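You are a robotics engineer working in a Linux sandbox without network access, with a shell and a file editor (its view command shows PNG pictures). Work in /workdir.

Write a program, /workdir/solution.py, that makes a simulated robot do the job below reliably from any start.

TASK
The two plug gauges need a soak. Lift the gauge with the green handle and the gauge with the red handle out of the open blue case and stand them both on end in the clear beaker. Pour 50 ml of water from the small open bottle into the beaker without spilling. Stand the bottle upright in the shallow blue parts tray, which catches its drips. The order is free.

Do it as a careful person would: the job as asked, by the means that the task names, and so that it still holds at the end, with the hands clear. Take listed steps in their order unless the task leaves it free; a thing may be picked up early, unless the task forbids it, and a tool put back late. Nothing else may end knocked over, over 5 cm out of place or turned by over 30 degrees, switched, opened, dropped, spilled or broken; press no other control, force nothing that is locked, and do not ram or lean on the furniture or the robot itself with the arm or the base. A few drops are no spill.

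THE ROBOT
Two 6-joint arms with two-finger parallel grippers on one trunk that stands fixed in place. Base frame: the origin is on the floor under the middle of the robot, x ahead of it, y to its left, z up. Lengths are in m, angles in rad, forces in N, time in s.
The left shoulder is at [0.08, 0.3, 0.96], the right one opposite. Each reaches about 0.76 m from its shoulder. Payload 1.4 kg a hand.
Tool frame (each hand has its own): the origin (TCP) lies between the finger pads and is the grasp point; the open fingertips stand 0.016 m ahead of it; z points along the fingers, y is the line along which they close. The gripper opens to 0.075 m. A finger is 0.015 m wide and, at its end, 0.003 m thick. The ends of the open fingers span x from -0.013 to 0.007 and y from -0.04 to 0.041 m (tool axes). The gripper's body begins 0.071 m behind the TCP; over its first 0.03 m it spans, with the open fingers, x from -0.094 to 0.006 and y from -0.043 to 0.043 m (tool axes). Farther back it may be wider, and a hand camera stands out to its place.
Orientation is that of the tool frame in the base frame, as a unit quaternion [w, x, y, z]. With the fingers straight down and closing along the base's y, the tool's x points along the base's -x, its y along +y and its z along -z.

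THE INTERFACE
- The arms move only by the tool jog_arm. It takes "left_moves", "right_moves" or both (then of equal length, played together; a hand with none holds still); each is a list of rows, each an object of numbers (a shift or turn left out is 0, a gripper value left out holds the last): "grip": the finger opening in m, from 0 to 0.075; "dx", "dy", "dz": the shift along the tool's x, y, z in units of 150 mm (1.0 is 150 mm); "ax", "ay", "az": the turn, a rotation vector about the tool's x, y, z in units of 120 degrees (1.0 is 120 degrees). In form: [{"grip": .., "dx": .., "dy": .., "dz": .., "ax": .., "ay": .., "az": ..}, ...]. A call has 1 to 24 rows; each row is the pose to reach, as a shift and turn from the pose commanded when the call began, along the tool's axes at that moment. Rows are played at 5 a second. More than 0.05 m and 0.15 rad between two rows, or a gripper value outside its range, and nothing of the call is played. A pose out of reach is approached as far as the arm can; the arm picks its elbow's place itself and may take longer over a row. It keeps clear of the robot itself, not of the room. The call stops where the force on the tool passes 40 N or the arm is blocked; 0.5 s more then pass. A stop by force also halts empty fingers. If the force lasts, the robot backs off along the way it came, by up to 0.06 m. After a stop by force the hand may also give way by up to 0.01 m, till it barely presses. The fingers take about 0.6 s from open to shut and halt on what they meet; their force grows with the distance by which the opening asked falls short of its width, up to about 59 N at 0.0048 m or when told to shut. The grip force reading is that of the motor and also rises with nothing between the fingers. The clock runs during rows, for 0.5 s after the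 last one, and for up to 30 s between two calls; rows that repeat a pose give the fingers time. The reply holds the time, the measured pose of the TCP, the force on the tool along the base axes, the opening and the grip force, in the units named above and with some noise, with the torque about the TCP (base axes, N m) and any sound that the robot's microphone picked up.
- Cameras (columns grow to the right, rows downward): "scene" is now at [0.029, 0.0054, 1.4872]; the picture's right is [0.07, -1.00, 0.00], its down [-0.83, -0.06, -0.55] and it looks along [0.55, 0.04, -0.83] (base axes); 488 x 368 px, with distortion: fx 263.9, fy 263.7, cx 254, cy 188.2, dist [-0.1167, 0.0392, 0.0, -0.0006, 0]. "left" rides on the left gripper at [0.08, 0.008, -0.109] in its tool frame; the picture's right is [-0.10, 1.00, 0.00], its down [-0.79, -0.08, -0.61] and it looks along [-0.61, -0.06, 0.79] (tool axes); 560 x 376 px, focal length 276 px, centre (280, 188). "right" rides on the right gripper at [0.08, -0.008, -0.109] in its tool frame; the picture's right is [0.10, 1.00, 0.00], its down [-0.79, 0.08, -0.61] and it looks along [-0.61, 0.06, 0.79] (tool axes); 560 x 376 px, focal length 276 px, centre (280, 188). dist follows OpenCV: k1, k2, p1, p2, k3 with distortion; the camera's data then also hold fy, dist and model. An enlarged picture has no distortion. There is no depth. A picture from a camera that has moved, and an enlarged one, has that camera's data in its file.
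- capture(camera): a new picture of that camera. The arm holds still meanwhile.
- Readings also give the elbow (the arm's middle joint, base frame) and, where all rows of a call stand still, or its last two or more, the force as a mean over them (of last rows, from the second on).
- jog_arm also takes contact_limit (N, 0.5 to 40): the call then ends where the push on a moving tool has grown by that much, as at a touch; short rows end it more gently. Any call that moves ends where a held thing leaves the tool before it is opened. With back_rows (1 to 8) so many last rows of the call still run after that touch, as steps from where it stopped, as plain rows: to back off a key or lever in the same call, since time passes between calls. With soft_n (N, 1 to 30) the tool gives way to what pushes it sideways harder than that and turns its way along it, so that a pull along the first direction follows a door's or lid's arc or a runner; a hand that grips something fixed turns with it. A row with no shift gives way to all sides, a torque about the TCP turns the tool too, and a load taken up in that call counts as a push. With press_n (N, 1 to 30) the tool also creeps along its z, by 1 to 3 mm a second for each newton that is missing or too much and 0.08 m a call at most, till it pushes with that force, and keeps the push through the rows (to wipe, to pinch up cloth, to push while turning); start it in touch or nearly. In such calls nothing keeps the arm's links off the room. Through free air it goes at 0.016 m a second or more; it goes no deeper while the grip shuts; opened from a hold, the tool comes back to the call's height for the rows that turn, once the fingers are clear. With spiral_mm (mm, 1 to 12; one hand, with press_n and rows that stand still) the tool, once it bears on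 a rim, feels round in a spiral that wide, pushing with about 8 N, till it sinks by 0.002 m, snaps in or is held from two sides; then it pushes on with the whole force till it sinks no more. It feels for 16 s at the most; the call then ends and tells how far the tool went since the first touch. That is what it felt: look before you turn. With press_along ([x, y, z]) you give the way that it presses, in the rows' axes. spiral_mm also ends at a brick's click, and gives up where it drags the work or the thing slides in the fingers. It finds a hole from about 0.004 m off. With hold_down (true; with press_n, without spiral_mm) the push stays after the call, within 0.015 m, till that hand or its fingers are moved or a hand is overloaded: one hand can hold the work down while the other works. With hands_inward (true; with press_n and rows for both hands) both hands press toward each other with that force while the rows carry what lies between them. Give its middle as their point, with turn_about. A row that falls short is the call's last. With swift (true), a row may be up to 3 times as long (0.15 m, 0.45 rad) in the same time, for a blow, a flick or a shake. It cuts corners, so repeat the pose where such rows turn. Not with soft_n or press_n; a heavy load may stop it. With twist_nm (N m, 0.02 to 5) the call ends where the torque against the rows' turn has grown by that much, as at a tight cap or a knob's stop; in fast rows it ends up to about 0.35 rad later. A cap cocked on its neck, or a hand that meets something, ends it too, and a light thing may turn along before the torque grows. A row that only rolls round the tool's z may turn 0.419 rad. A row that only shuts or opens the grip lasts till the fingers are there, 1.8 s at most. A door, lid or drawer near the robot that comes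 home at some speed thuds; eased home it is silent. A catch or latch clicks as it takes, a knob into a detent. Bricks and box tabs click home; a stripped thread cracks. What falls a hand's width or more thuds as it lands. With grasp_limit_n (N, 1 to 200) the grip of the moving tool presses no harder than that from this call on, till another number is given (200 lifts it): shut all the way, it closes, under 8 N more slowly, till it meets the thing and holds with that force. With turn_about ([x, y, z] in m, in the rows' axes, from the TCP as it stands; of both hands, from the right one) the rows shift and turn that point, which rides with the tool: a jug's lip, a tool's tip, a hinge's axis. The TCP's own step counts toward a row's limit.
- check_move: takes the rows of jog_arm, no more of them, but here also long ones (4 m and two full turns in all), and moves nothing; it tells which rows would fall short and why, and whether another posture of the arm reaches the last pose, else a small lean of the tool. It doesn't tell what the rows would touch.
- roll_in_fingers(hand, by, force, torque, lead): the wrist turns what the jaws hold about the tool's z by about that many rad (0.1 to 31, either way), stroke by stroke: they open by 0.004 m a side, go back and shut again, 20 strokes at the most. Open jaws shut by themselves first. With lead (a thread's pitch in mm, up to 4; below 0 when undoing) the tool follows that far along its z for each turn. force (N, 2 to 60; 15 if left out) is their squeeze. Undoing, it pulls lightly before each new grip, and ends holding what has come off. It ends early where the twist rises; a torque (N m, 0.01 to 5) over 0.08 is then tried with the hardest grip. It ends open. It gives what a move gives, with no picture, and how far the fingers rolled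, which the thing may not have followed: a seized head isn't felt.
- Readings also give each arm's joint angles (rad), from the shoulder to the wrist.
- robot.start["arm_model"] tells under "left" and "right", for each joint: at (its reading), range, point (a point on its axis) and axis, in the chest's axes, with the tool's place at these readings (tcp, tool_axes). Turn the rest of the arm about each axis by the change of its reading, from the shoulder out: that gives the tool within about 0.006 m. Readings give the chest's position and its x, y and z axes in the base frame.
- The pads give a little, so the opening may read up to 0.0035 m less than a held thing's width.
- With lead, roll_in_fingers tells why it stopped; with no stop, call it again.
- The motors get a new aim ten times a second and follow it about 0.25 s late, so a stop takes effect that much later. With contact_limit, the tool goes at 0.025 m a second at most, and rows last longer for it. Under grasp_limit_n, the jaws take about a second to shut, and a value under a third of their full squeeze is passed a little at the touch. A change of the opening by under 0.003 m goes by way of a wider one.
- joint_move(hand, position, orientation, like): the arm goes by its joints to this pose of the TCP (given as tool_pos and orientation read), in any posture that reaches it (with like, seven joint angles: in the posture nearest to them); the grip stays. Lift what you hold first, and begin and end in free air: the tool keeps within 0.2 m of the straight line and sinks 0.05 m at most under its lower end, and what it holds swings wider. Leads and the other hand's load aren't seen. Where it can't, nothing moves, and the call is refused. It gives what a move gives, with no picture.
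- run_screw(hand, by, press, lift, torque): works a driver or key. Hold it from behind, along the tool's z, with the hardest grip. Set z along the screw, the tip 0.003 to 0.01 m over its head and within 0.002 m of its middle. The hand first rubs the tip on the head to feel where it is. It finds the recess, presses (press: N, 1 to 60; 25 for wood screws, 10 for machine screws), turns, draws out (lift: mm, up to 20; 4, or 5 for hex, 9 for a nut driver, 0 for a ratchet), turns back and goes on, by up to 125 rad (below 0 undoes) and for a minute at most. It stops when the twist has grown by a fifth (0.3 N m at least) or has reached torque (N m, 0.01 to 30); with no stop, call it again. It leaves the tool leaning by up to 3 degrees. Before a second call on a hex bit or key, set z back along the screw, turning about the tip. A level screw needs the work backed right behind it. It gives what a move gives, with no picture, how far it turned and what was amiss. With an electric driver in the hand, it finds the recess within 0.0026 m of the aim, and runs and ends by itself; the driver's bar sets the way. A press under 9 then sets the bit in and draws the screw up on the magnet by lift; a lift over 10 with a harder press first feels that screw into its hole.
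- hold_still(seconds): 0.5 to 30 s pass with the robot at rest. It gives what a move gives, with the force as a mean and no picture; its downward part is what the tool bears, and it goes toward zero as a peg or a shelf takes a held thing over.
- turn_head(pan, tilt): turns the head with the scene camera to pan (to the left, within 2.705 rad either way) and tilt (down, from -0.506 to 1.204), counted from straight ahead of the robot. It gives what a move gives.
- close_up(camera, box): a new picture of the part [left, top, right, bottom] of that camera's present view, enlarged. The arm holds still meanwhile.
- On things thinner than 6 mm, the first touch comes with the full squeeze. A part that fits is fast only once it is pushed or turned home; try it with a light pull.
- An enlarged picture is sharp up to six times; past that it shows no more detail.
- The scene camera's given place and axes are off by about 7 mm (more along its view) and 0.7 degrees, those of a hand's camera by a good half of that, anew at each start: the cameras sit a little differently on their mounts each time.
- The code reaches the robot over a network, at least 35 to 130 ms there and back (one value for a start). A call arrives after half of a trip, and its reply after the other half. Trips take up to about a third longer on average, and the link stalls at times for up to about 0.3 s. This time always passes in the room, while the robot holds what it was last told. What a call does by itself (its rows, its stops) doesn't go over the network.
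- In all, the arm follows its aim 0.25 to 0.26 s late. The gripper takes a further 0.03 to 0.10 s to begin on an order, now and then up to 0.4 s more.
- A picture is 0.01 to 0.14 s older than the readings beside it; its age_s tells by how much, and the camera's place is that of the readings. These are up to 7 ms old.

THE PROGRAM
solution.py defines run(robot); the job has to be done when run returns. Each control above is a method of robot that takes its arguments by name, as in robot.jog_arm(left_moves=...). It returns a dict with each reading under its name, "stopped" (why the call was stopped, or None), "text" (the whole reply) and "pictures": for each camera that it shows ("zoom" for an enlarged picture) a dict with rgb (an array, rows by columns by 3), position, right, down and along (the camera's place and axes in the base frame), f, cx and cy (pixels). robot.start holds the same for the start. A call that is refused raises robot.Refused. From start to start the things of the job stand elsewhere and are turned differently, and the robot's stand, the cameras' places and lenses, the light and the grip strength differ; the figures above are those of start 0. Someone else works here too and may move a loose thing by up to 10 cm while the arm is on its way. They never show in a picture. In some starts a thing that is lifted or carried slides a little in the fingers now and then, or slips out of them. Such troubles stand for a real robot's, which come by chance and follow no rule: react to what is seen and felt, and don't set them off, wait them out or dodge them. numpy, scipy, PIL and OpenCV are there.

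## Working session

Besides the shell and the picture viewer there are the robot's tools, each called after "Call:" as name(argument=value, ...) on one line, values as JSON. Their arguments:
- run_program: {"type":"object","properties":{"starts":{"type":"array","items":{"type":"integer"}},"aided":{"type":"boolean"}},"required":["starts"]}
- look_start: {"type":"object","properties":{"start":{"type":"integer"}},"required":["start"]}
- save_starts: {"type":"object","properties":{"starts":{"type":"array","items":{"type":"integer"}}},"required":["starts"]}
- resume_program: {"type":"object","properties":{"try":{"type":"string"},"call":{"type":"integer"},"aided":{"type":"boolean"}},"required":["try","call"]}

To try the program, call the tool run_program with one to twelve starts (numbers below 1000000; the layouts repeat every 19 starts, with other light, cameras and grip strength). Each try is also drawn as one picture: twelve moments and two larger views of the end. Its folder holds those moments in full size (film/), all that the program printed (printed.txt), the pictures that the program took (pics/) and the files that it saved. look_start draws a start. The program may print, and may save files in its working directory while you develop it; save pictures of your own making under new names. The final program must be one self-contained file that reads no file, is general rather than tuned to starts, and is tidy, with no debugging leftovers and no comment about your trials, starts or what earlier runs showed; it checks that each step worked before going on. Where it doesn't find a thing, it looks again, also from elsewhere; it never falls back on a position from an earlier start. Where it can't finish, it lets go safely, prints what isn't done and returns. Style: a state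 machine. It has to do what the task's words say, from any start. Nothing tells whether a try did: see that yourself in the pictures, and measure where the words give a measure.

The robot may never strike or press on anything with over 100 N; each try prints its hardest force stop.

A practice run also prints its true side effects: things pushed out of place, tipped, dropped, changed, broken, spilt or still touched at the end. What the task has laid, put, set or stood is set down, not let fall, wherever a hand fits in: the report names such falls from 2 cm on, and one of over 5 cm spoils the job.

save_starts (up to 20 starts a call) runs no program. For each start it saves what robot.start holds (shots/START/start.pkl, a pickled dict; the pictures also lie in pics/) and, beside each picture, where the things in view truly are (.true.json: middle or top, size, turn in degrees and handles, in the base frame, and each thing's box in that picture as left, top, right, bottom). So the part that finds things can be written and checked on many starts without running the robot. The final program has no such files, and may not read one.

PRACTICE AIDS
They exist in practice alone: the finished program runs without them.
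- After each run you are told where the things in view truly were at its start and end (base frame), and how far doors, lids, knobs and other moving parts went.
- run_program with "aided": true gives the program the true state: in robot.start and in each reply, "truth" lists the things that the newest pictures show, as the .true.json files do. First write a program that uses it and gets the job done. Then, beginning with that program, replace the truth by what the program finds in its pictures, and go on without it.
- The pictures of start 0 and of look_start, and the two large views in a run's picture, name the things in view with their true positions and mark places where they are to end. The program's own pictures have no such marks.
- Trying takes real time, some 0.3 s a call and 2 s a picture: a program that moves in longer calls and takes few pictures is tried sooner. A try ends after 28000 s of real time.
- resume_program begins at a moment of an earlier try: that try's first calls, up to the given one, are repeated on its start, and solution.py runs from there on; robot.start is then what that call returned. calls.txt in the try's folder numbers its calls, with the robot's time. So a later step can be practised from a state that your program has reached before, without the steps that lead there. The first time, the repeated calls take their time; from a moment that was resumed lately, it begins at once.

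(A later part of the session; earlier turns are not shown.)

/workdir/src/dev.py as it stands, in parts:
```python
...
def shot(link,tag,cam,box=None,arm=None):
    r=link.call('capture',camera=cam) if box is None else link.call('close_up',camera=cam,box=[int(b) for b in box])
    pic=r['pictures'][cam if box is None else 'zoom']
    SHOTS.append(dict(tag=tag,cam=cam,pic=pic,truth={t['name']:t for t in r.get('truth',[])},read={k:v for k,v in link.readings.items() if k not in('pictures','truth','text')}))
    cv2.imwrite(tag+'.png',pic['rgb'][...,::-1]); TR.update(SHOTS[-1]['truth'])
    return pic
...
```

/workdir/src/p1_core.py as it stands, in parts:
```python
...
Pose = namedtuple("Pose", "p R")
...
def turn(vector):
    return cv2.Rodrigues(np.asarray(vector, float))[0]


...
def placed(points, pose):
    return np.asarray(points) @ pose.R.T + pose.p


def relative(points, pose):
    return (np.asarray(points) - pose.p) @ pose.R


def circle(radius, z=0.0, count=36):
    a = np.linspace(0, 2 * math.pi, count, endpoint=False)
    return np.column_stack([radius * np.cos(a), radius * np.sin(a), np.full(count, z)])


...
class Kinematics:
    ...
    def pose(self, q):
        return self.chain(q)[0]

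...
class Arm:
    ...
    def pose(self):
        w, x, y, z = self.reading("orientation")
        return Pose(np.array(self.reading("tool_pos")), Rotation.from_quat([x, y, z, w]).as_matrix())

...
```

View /workdir/view/a.png

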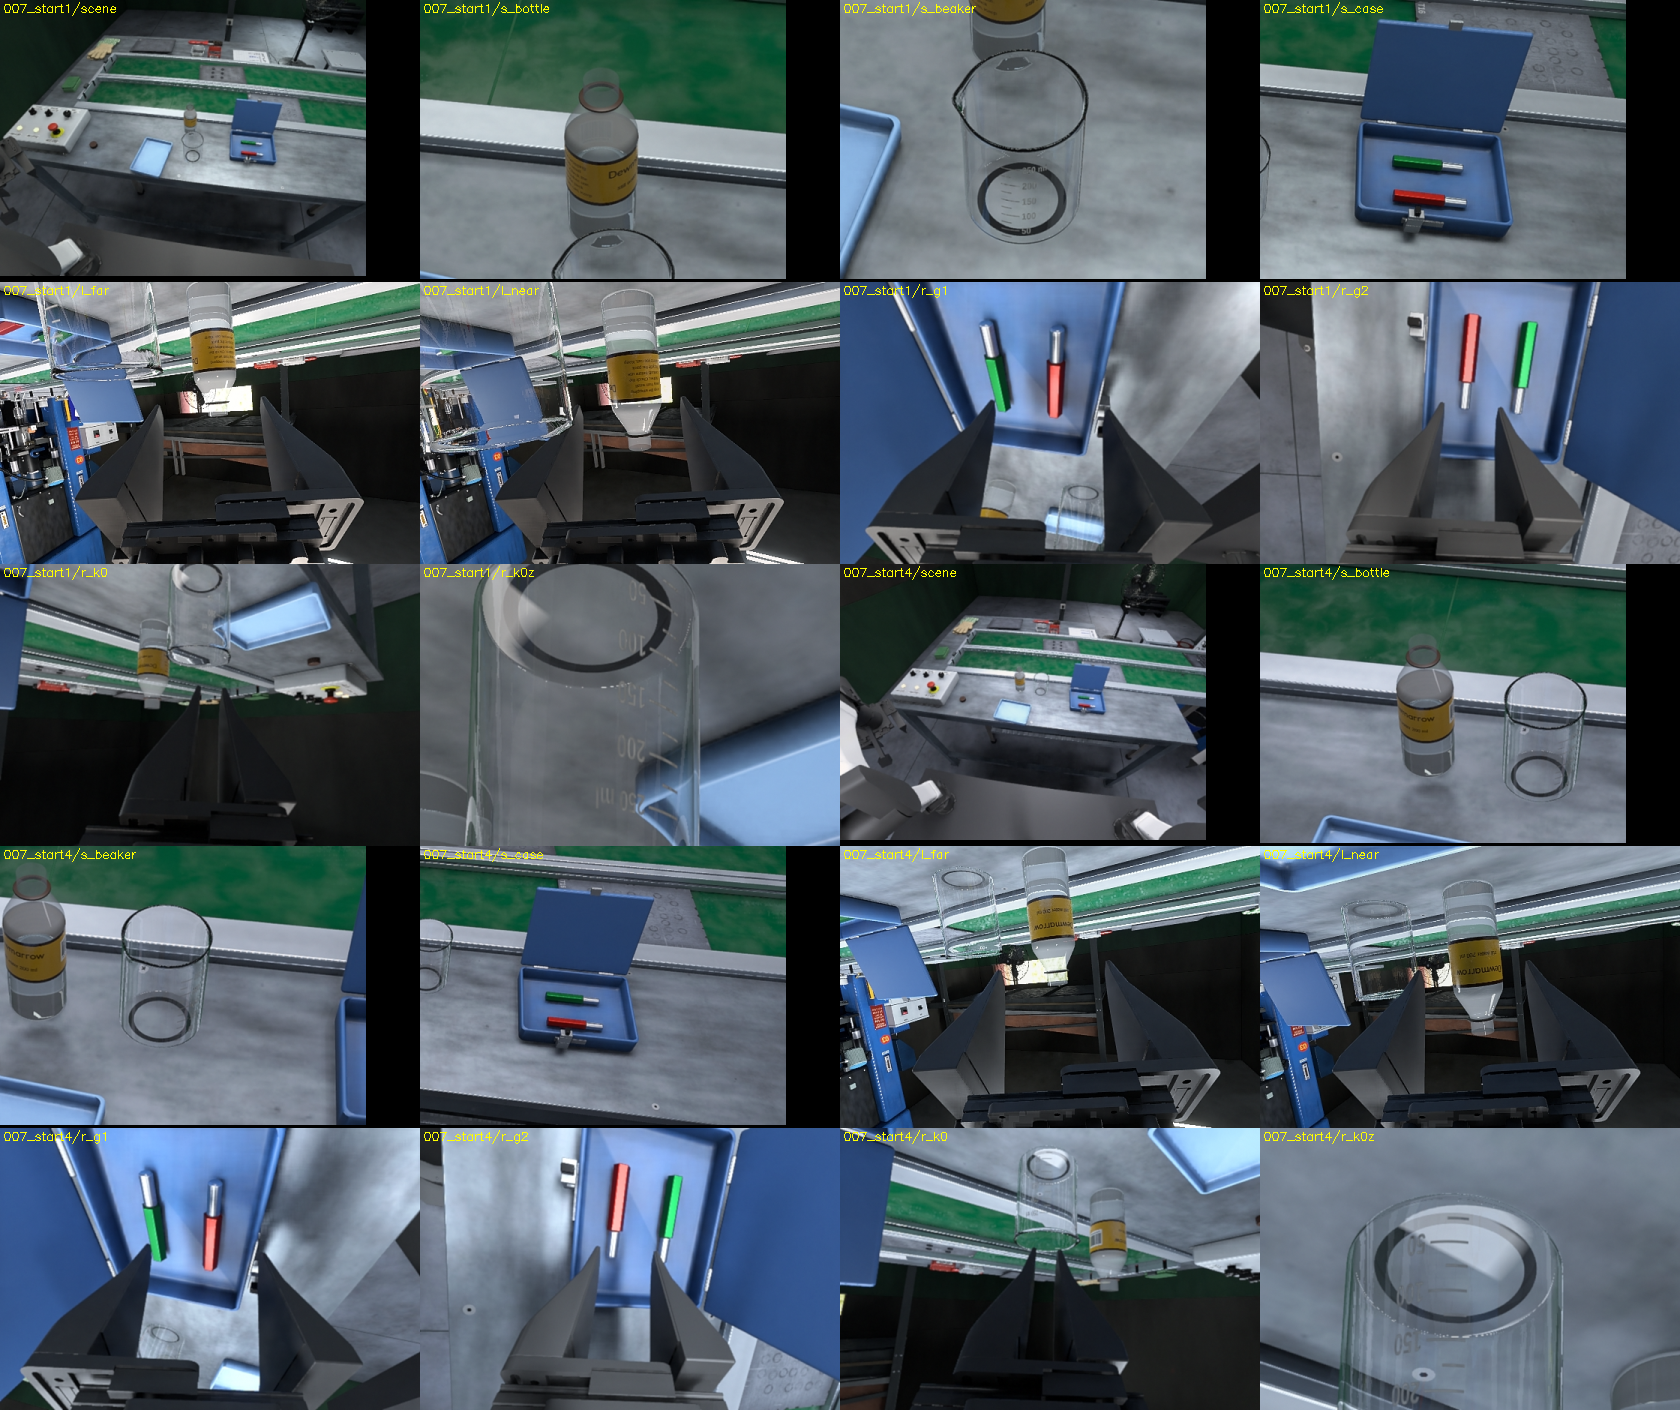

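```bash
cd /workdir; cat > src/p2_view.py <<'EOF'


# ------------------------------------------------------------------------------------------------------------ seeing

class View:
    """One picture with the pose and the lens of its camera."""

    def __init__(self, picture, shift=(0, 0, 0)):
        self.rgb = np.ascontiguousarray(picture["rgb"], np.uint8)
        self.size = np.array(self.rgb.shape[1::-1])
        axes = np.column_stack([picture["right"], picture["down"], picture["along"]])
        self.pose = Pose(np.array(picture["position"]) + shift, Rotation.from_matrix(axes).as_matrix())
        self.focal = np.array([picture["f"], picture.get("fy", picture["f"])], float)
        self.centre = np.array([picture["cx"], picture["cy"]]) - 0.5
        self.dist = np.array(picture.get("dist", np.zeros(5)), float)

    def bend(self, flat):
        k1, k2, p1, p2, k3 = self.dist
        x, y = flat[..., 0], flat[..., 1]
        r2 = x * x + y * y
        scale = 1 + r2 * (k1 + r2 * (k2 + r2 * k3))
        return np.stack([x * scale + 2 * p1 * x * y + p2 * (r2 + 2 * x * x),
                         y * scale + 2 * p2 * x * y + p1 * (r2 + 2 * y * y)], axis=-1)

    def project(self, points):
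        local = relative(points, self.pose)
        return self.bend(local[..., :2] / np.maximum(local[..., 2:], 1e-3)) * self.focal + self.centre

    def rays(self, pixels):
        """The directions of pixels, scaled to a depth of one."""
        bent = flat = (np.asarray(pixels, float) - self.centre) / self.focal
        for _ in range(8):
            flat = flat + bent - self.bend(flat)
        return np.concatenate([flat, np.ones_like(flat[..., :1])], axis=-1) @ self.pose.R.T

    def at_height(self, pixels, z):
        rays = self.rays(pixels)
        return self.pose.p + rays * (z - self.pose.p[2]) / rays[..., 2:]

    def shows(self, points, margin=0):
        pixels = self.project(points)
        return ((pixels >= margin) & (pixels <= self.size - 1 - margin)).all(axis=-1)

    def pixel_size(self, point):
        return relative(point, self.pose)[2] / self.focal[0]

    def sample(self, image, points):
        return ndimage.map_coordinates(image, np.moveaxis(self.project(points)[..., ::-1], -1, 0), order=1, mode="nearest")

    def box_round(self, points):
        """The box for a close-up that shows all the points."""
        pixels = self.project(points)
        low, high = pixels.min(axis=0), pixels.max(axis=0)
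        half = self.size / 2 * np.clip(((high - low) / self.size).max(), 1 / 6, 1)
        middle = np.clip((low + high) / 2, half, self.size - half)
        return [int(v) for v in (*(middle - half), *(middle + half))]

    def shade(self, blur=0.7):
        """The logarithm of the brightness, so that differences are contrasts."""
        return cv2.GaussianBlur(np.log(self.rgb.astype(np.float32).mean(axis=2) + 8), (0, 0), blur)
EOF
cat > tools/lib.py <<'EOF'
import sys,glob,pickle,json,os,time
def _load(*parts):
    src=''.join(open(f'/workdir/src/{p}.py').read() for p in parts)
    exec(compile(src,'parts','exec'),globals())
_load(*[os.path.basename(f)[:-3] for f in sorted(glob.glob('/workdir/src/p[0-9]_*.py'))])
np.set_printoptions(precision=4,suppress=True,linewidth=200)
def start_shot(k):
    s=pickle.load(open(f'/workdir/shots/{k}/start.pkl','rb'))
    t=json.load(open(glob.glob(f'/workdir/shots/{k}/pics/*scene*.true.json')[0]))
    return s,{x['name']:x for x in t['things']}
def shots(run):
    S=pickle.load(open(glob.glob(f'/workdir/runs/{run}/shots.pkl')[0],'rb')); T={}
    for s in S:
        T.update(s['truth']); s['all']=dict(T)
        if isinstance(s['pic']['rgb'],bytes): s['pic']['rgb']=cv2.imdecode(np.frombuffer(s['pic']['rgb'],np.uint8),1)[...,::-1]
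    return S
def foot(T,n): return np.array([*T[n]['centre'][:2],0.88])
def tool_of(s):
    r=s['read']; c=s['cam']; w,x,y,z=r[c+'_orientation']
    return Pose(np.array(r[c+'_tool_pos']),Rotation.from_quat([x,y,z,w]).as_matrix())
def draw(view,pts,col=(0,255,255),img=None,sc=1):
    if img is None: img=cv2.resize(view.rgb[...,::-1],None,fx=sc,fy=sc,interpolation=cv2.INTER_CUBIC).copy()
    for u,v in view.project(np.reshape(pts,(-1,3))):
        if abs(u)<5000 and abs(v)<5000: cv2.circle(img,(int(((u+.5)*sc-.5)*16),int(((v+.5)*sc-.5)*16)),12,col,-1,cv2.LINE_AA,4)
    return img
def mont(out,ims,cols,sc=1):
    ims=[cv2.resize(a,None,fx=sc,fy=sc,interpolation=cv2.INTER_AREA) for a in ims]
    H=max(a.shape[0] for a in ims);W=max(a.shape[1] for a in ims)
    M=np.zeros((-(-len(ims)//cols)*H,cols*W,3),np.uint8)
    for i,a in enumerate(ims): M[i//cols*H:i//cols*H+a.shape[0],i%cols*W:i%cols*W+a.shape[1]]=a if a.ndim==3 else a[...,None]
    cv2.imwrite(out,M)
EOF
cat > /tmp/t1.py <<'EOF'
exec(open('/workdir/tools/lib.py').read())
ims=[]
for k in range(19):
    s,T=start_shot(k); v=View(s['pictures']['scene'])
    f=v.rgb.astype(np.float32)
    blue=np.log(f[...,2]+8)-np.log(f[...,0]+8)
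    g=np.stack(np.meshgrid(np.linspace(.42,.6,20),np.linspace(-.4,.45,40),[.88]),-1).reshape(-1,3)
    b0=np.median(v.sample(blue,g))
    hsv=cv2.cvtColor(v.rgb,cv2.COLOR_RGB2HSV)
    def at(p): u,w=np.round(v.project(p)).astype(int); return v.rgb[w,u],hsv[w,u],round(float(blue[w,u]-b0),2)
    o=f'{k} b0 {b0:.2f} sd {np.percentile(v.sample(blue,g)-b0,[5,70]).round(2)}'
    if 'blue parts tray' in T: o+=f" tray {at(foot(T,'blue parts tray'))}"
    o+=f" case {at(foot(T,'blue gauge case')+[0.0,0.06,0.003])[2]} lid {at(np.array(T['gauge case lid']['centre']))[2]}"
    print(o.replace('array','').replace(', dtype=uint8',''))
    ims.append(np.clip((blue-b0)*400+40,0,255).astype(np.uint8)[60:270,60:430])
mont('view/a.png',ims,4)
EOF
python /tmp/t1.py
```

```text
0 b0 0.24 sd [-0.1   0.02] tray (([146, 192, 237]), ([105,  98, 237]), 0.23) case 0.52 lid 0.72
1 b0 0.11 sd [-0.09  0.02] tray (([167, 212, 246]), ([103,  82, 246]), 0.27) case 0.52 lid 0.75
2 b0 0.11 sd [-0.08  0.02] tray (([206, 241, 255]), ([ 99,  49, 255]), 0.09) case 0.54 lid 0.75Traceback (most recent call last):
  File "/tmp/t1.py", line 13, in <module>
    o+=f" case {at(foot(T,'blue gauge case')+[0.0,0.06,0.003])[2]} lid {at(np.array(T['gauge case lid']['centre']))[2]}"
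                   ~~~~^^^^^^^^^^^^^^^^^^^^^
  File "<string>", line 17, in foot
KeyError: 'blue gauge case'
```

View /workdir/view/a.png

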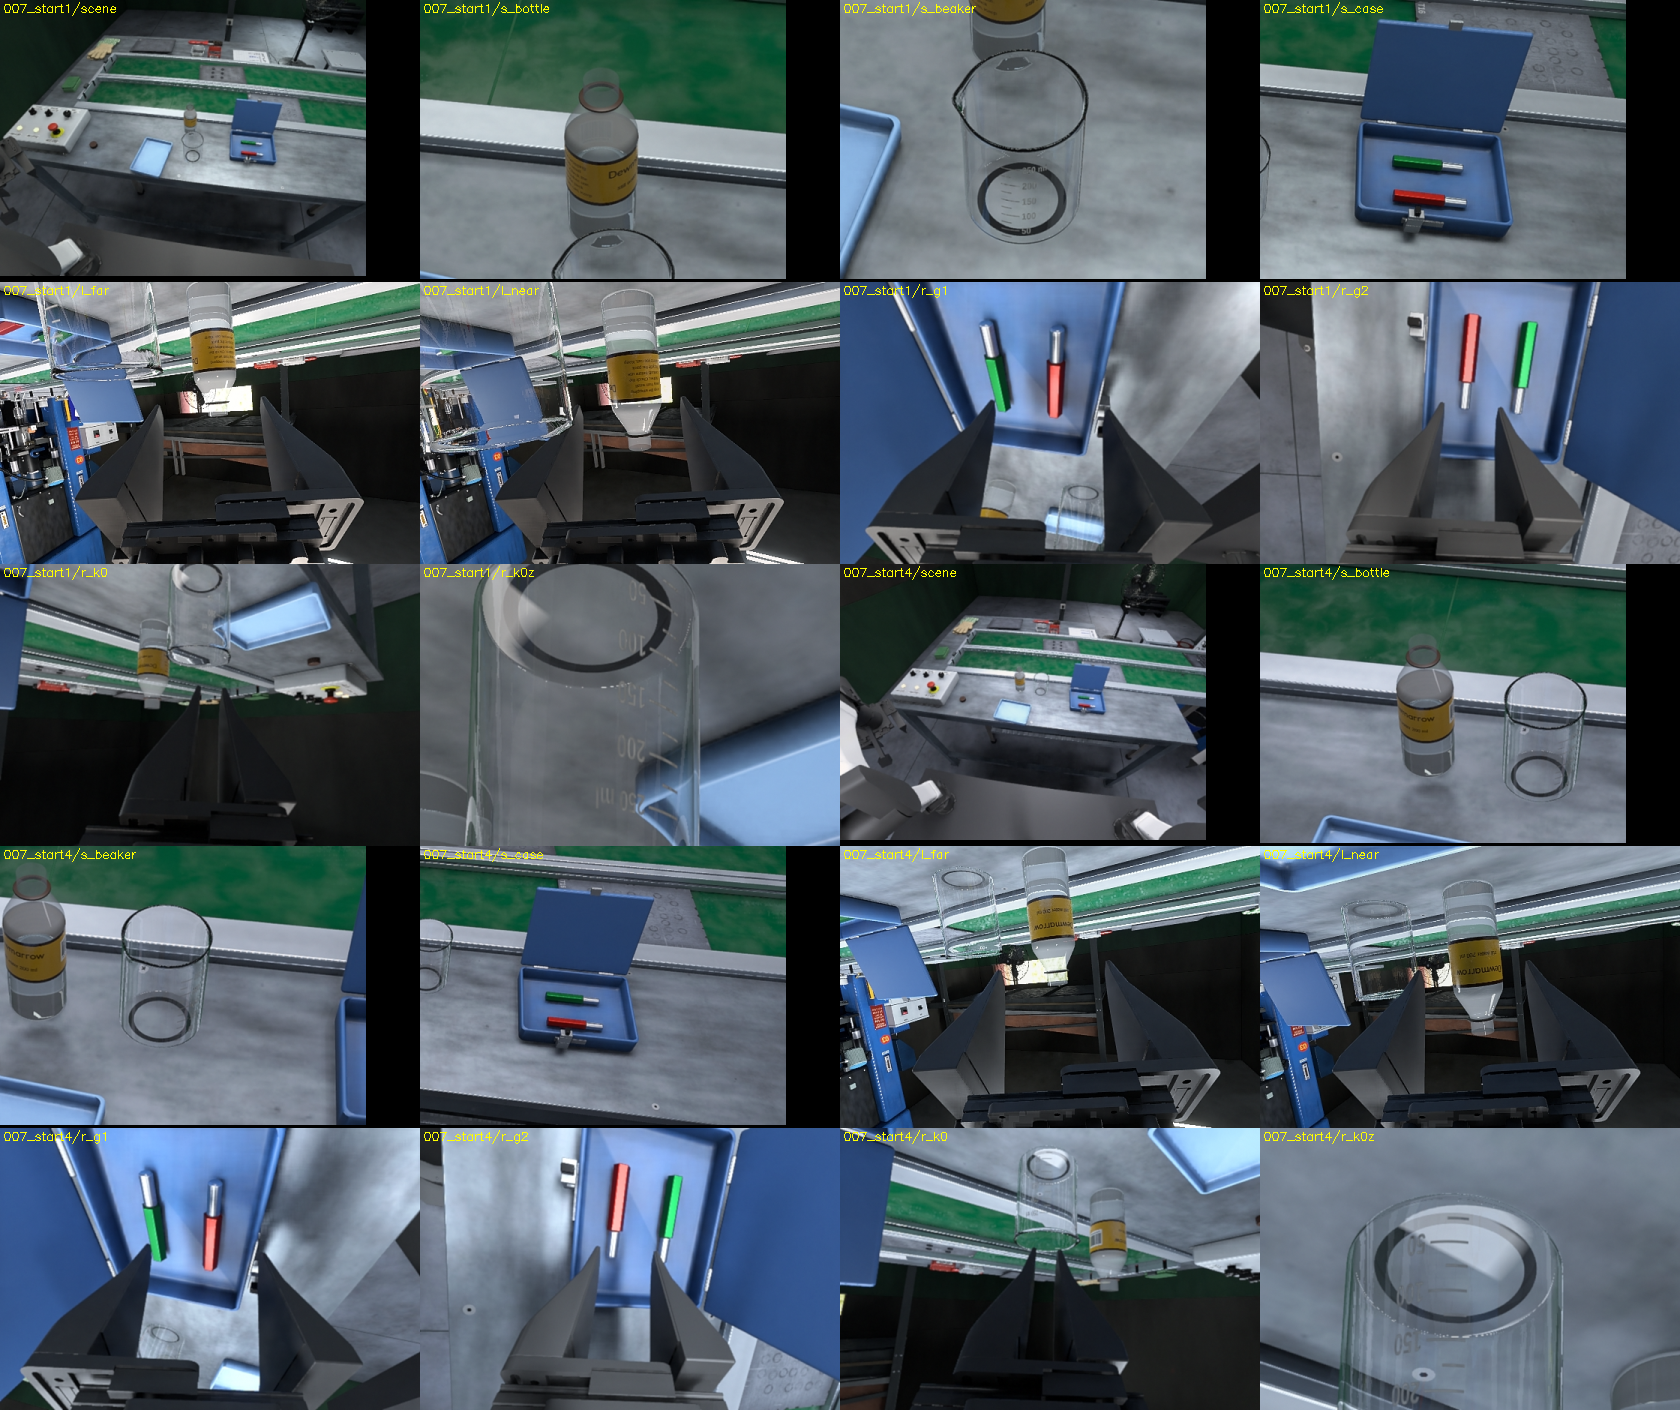

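```bash
cd /workdir; cat > /tmp/t1.py <<'EOF'
exec(open('/workdir/tools/lib.py').read())
ims=[]
for k in range(19):
    s,T=start_shot(k); v=View(s['pictures']['scene'])
    f=v.rgb.astype(np.float32)
    blue=np.log(f[...,2]+8)-np.log(f[...,0]+8); gr=np.log(f[...,1]+8)-np.log(f[...,0]+8)
    g=np.stack(np.meshgrid(np.linspace(.42,.6,20),np.linspace(-.4,.45,40),[.88]),-1).reshape(-1,3)
    b0=np.median(v.sample(blue,g)); g0=np.median(v.sample(gr,g))
    def at(p): u,w=np.round(v.project(p)).astype(int); return v.rgb[w,u].tolist(),round(float(blue[w,u]-b0),2),round(float(gr[w,u]-g0),2)
    o=f'{k} b0 {b0:.2f} g0 {g0:.2f} sd {np.percentile(v.sample(gr,g)-g0,[5,70]).round(2)}'
    if 'blue parts tray' in T: o+=f" tray {at(foot(T,'blue parts tray'))}"
    o+=f" lid {at(np.array(T['gauge case lid']['centre']))}"
    print(o)
    ims.append(np.dstack([np.clip((blue-b0)*600,0,255),np.clip((gr-g0)*1200,0,255),0*gr]).astype(np.uint8)[60:270,60:430])
mont('view/a.png',ims,4)
EOF
python /tmp/t1.py
```

```text
0 b0 0.24 g0 0.12 sd [-0.06  0.01] tray ([146, 192, 237], 0.23, 0.15) lid ([41, 70, 120], 0.72, 0.35)
1 b0 0.11 g0 0.07 sd [-0.05  0.01] tray ([167, 212, 246], 0.27, 0.16) lid ([44, 72, 115], 0.75, 0.36)
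2 b0 0.11 g0 0.06 sd [-0.05  0.01] tray ([206, 241, 255], 0.09, 0.09) lid ([59, 96, 151], 0.75, 0.38)Traceback (most recent call last):
  File "/tmp/t1.py", line 12, in <module>
    o+=f" lid {at(np.array(T['gauge case lid']['centre']))}"
                           ~^^^^^^^^^^^^^^^^^^
KeyError: 'gauge case lid'
```

View /workdir/view/a.png

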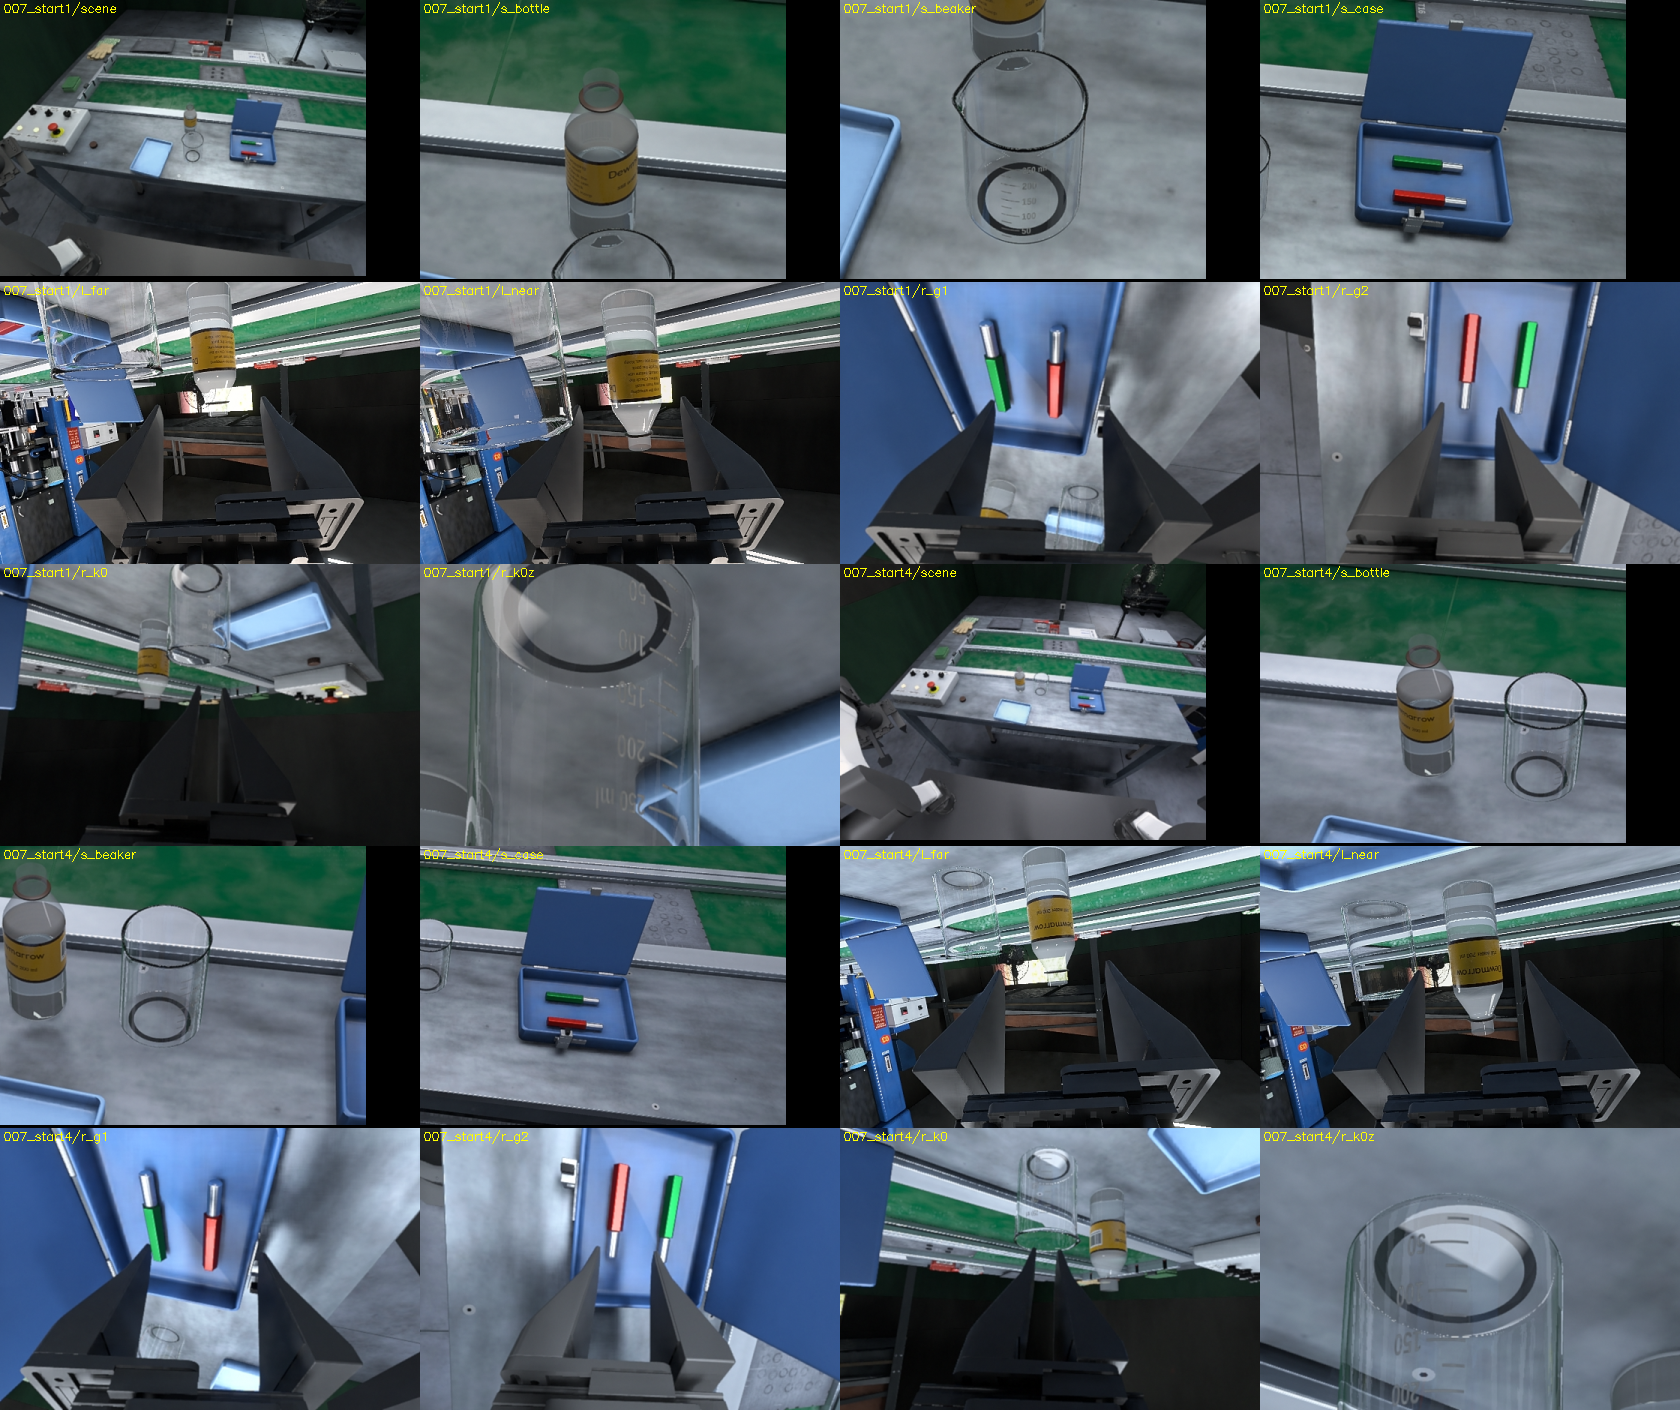

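```bash
cd /workdir; sed -i "s/^    o+=f\" lid/    if 'gauge case lid' in T: o+=f\" lid/" /tmp/t1.py; sed -i "s/mont('view\/a.png',ims,4)/mont('view\/a.png',ims,5,0.8)/" /tmp/t1.py; python /tmp/t1.py
```

```text
0 b0 0.24 g0 0.12 sd [-0.06  0.01] tray ([146, 192, 237], 0.23, 0.15) lid ([41, 70, 120], 0.72, 0.35)
1 b0 0.11 g0 0.07 sd [-0.05  0.01] tray ([167, 212, 246], 0.27, 0.16) lid ([44, 72, 115], 0.75, 0.36)
2 b0 0.11 g0 0.06 sd [-0.05  0.01] tray ([206, 241, 255], 0.09, 0.09) lid ([59, 96, 151], 0.75, 0.38)
3 b0 0.20 g0 0.10 sd [-0.06  0.01] tray ([200, 241, 255], 0.03, 0.08)
4 b0 0.14 g0 0.05 sd [-0.05  0.01] tray ([221, 245, 245], -0.04, 0.05) lid ([56, 90, 148], 0.75, 0.37)
5 b0 0.20 g0 0.11 sd [-0.04  0.01] tray ([173, 221, 252], 0.16, 0.12) lid ([48, 83, 139], 0.76, 0.37)
6 b0 0.09 g0 0.05 sd [-0.05  0.01] tray ([186, 212, 218], 0.06, 0.07) lid ([48, 78, 124], 0.76, 0.38)
7 b0 0.10 g0 0.05 sd [-0.05  0.01] tray ([175, 218, 252], 0.25, 0.16) lid ([51, 81, 128], 0.73, 0.36)
8 b0 0.15 g0 0.09 sd [-0.05  0.01] tray ([182, 228, 250], 0.15, 0.13) lid ([49, 83, 135], 0.77, 0.38)
9 b0 0.05 g0 0.04 sd [-0.06  0.01] tray ([177, 218, 246], 0.27, 0.16)
10 b0 0.10 g0 0.06 sd [-0.05  0.01] tray ([189, 225, 233], 0.1, 0.1) lid ([57, 91, 141], 0.72, 0.36)
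11 b0 0.20 g0 0.12 sd [-0.05  0.01] tray ([219, 254, 254], -0.05, 0.02) lid ([60, 103, 166], 0.74, 0.37)
12 b0 0.20 g0 0.10 sd [-0.06  0.01] tray ([188, 244, 255], 0.1, 0.15) lid ([55, 91, 152], 0.74, 0.35)
13 b0 0.13 g0 0.08 sd [-0.05  0.01] tray ([193, 236, 250], 0.12, 0.12) lid ([47, 78, 125], 0.75, 0.37)
14 b0 0.21 g0 0.12 sd [-0.05  0.02] tray ([164, 218, 255], 0.22, 0.16) lid ([47, 80, 131], 0.72, 0.35)
15 b0 0.21 g0 0.10 sd [-0.07  0.02] tray ([182, 215, 226], 0.0, 0.06) lid ([46, 80, 133], 0.75, 0.39)
16 b0 0.22 g0 0.11 sd [-0.05  0.01] tray ([199, 245, 255], 0.02, 0.09) lid ([48, 83, 140], 0.76, 0.38)
17 b0 0.17 g0 0.09 sd [-0.06  0.01] tray ([188, 236, 255], 0.12, 0.13) lid ([50, 82, 137], 0.74, 0.35)
18 b0 0.10 g0 0.06 sd [-0.06  0.01] tray ([173, 215, 246], 0.24, 0.15) lid ([51, 81, 127], 0.73, 0.36)
```

View /workdir/view/a.png

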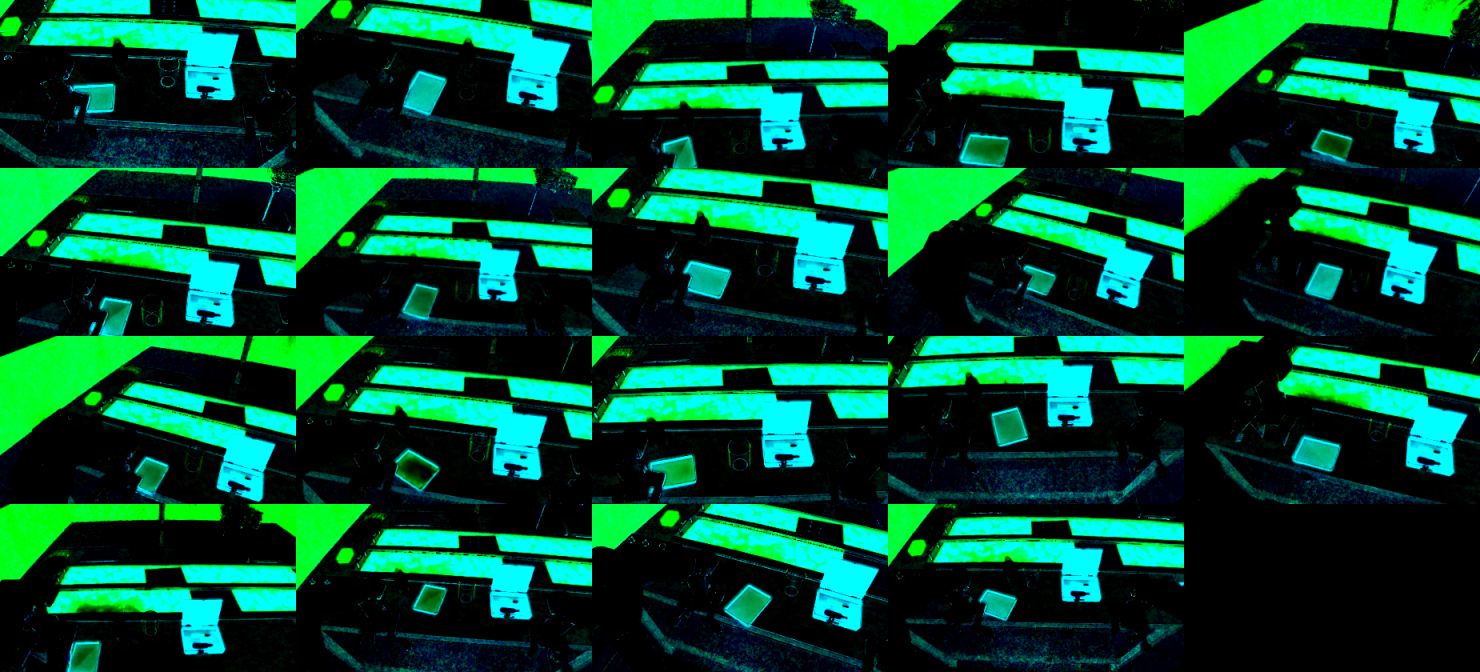

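```bash
cd /workdir; python - <<'EOF'
s=open('src/p2_view.py').read()
s+='''
    def paint(self, colour):
        """How surely each pixel has one of the job's colours, from 0 to 1."""
        hue, sat, value = cv2.split(cv2.cvtColor(cv2.GaussianBlur(self.rgb.astype(np.float32), (0, 0), 0.6), cv2.COLOR_RGB2HSV))
        middle, width, least = COLOURS[colour]
        off = np.abs((hue - middle + 180) % 360 - 180)
        return np.clip(np.minimum.reduce([(width - off) / 12, (sat - least) / 0.2, (value - 22) / 16]) + 0.5, 0, 1)


Fit = namedtuple("Fit", "pose share")


def blobs(mask, close=1):
    """The pixels of each patch of a mask, largest first."""
    labels, count = ndimage.label(cv2.morphologyEx(mask.astype(np.uint8), cv2.MORPH_CLOSE, np.ones((close, close))))
    patches = ndimage.value_indices(labels, ignore_value=0).values()
    return sorted((np.column_stack(p[::-1]).astype(np.float32) for p in patches if len(p[0]) > 12), key=len, reverse=True)


def silhouette(*parts):
    """The outline of convex parts: for a view and a pose it gives model points and their outward normals in the picture."""
    def outline(view, pose):
        points, normals = [], []
        for part in parts:
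            pixels = view.project(placed(part, pose))
            ring = cv2.convexHull(pixels.astype(np.float32), returnPoints=False).ravel()
            ring = np.r_[ring, ring[0]]
            sides = np.diff(pixels[ring], axis=0)
            run = np.r_[0, np.cumsum(np.linalg.norm(sides, axis=1))]
            marks = np.linspace(0, run[-1], 80, endpoint=False)
            points.append(np.column_stack([np.interp(marks, run, c) for c in part[ring].T]))
            normals.append(sides[np.searchsorted(run, marks, "right") - 1] @ [[0, -1], [1, 0]])
        return np.concatenate(points), np.concatenate(normals)
    return outline


def fit_outline(view, image, outline, pose, spread, reaches, least=0.25):
    """Move a model from `pose` till its outline lies where the image falls off by at least `least`.

    `spread` is how far it may shift along and turn about its own axes, `reaches` are the search widths in pixels, and
    the result's share is the part of the outline that was met.
    """
    spread, change, share = np.array(spread, float), np.zeros(6), 0.0

    def moved(c):
        return Pose(pose.p + pose.R @ (c * spread)[:3], pose.R @ turn((c * spread)[3:]))

    for reach in reaches:
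        points, normals = outline(view, moved(change))
        normals = normals / np.linalg.norm(normals, axis=1, keepdims=True)
        pixels = view.project(placed(points, moved(change)))
        steps = np.arange(-reach - 3, reach + 3.1, 0.25)
        strips = pixels[:, None] + normals[:, None] * steps[:, None]
        values = ndimage.map_coordinates(image, [strips[..., 1], strips[..., 0]], order=1, mode="nearest")
        fall = -14 * ndimage.gaussian_filter1d(values, 4, axis=1, order=1, mode="nearest")
        fall[:, np.abs(steps) > reach] = 0
        best = np.argmax(fall * (1 - 0.4 * np.abs(steps) / reach), axis=1)
        peak = np.maximum(fall - 0.6 * fall[np.arange(len(best)), best, None], 0) * (np.abs(steps - steps[best, None]) < 2.5)
        offset = peak @ steps / np.maximum(peak.sum(axis=1), 1e-9)
        met = (fall.max(axis=1) > least) & view.shows(placed(points, moved(change)), 2)
        if met.sum() < 10:
            return Fit(moved(change), 0.0)
        edges, scale = pixels + normals * offset[:, None], max(reach / 4, 0.5)

        def misses(c):
            return ((view.project(placed(points[met], moved(c))) - edges[met]) * normals[met]).sum(axis=1)

        change = least_squares(lambda c: np.r_[misses(c) / scale, c], change, loss="cauchy", max_nfev=15).x
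        share = (np.abs(misses(change)) < 2 * scale).sum() / len(points)
    return Fit(moved(change), share)
'''
s=s.replace('''class View:''','''# Hue and its half width in degrees, and the least saturation.
COLOURS = {"label": (42, 20, 0.45), "red": (0, 24, 0.35), "green": (130, 32, 0.35), "case": (216, 20, 0.42)}


class View:''')
open('src/p2_view.py','w').write(s)
EOF
cat > /tmp/t2.py <<'EOF'
exec(open('/workdir/tools/lib.py').read())
ims=[]
for run in ('007_start1','007_start3','007_start4'):
    S={s['tag']:s for s in shots(run)}
    for tag,cols in (('scene',('label','red','case')),('s_case',('green','red','case')),('l_near',('label','red','green')),('r_g1',('green','red','label')),('r_g2',('green','red','label'))):
        v=View(S[tag]['pic']); m=np.dstack([v.paint(c) for c in (cols[2],cols[0],cols[1])])
        ims.append((m*255).astype(np.uint8))
mont('view/a.png',ims,5,0.6)
EOF
python /tmp/t2.py && echo ok
```

```text
ok
```

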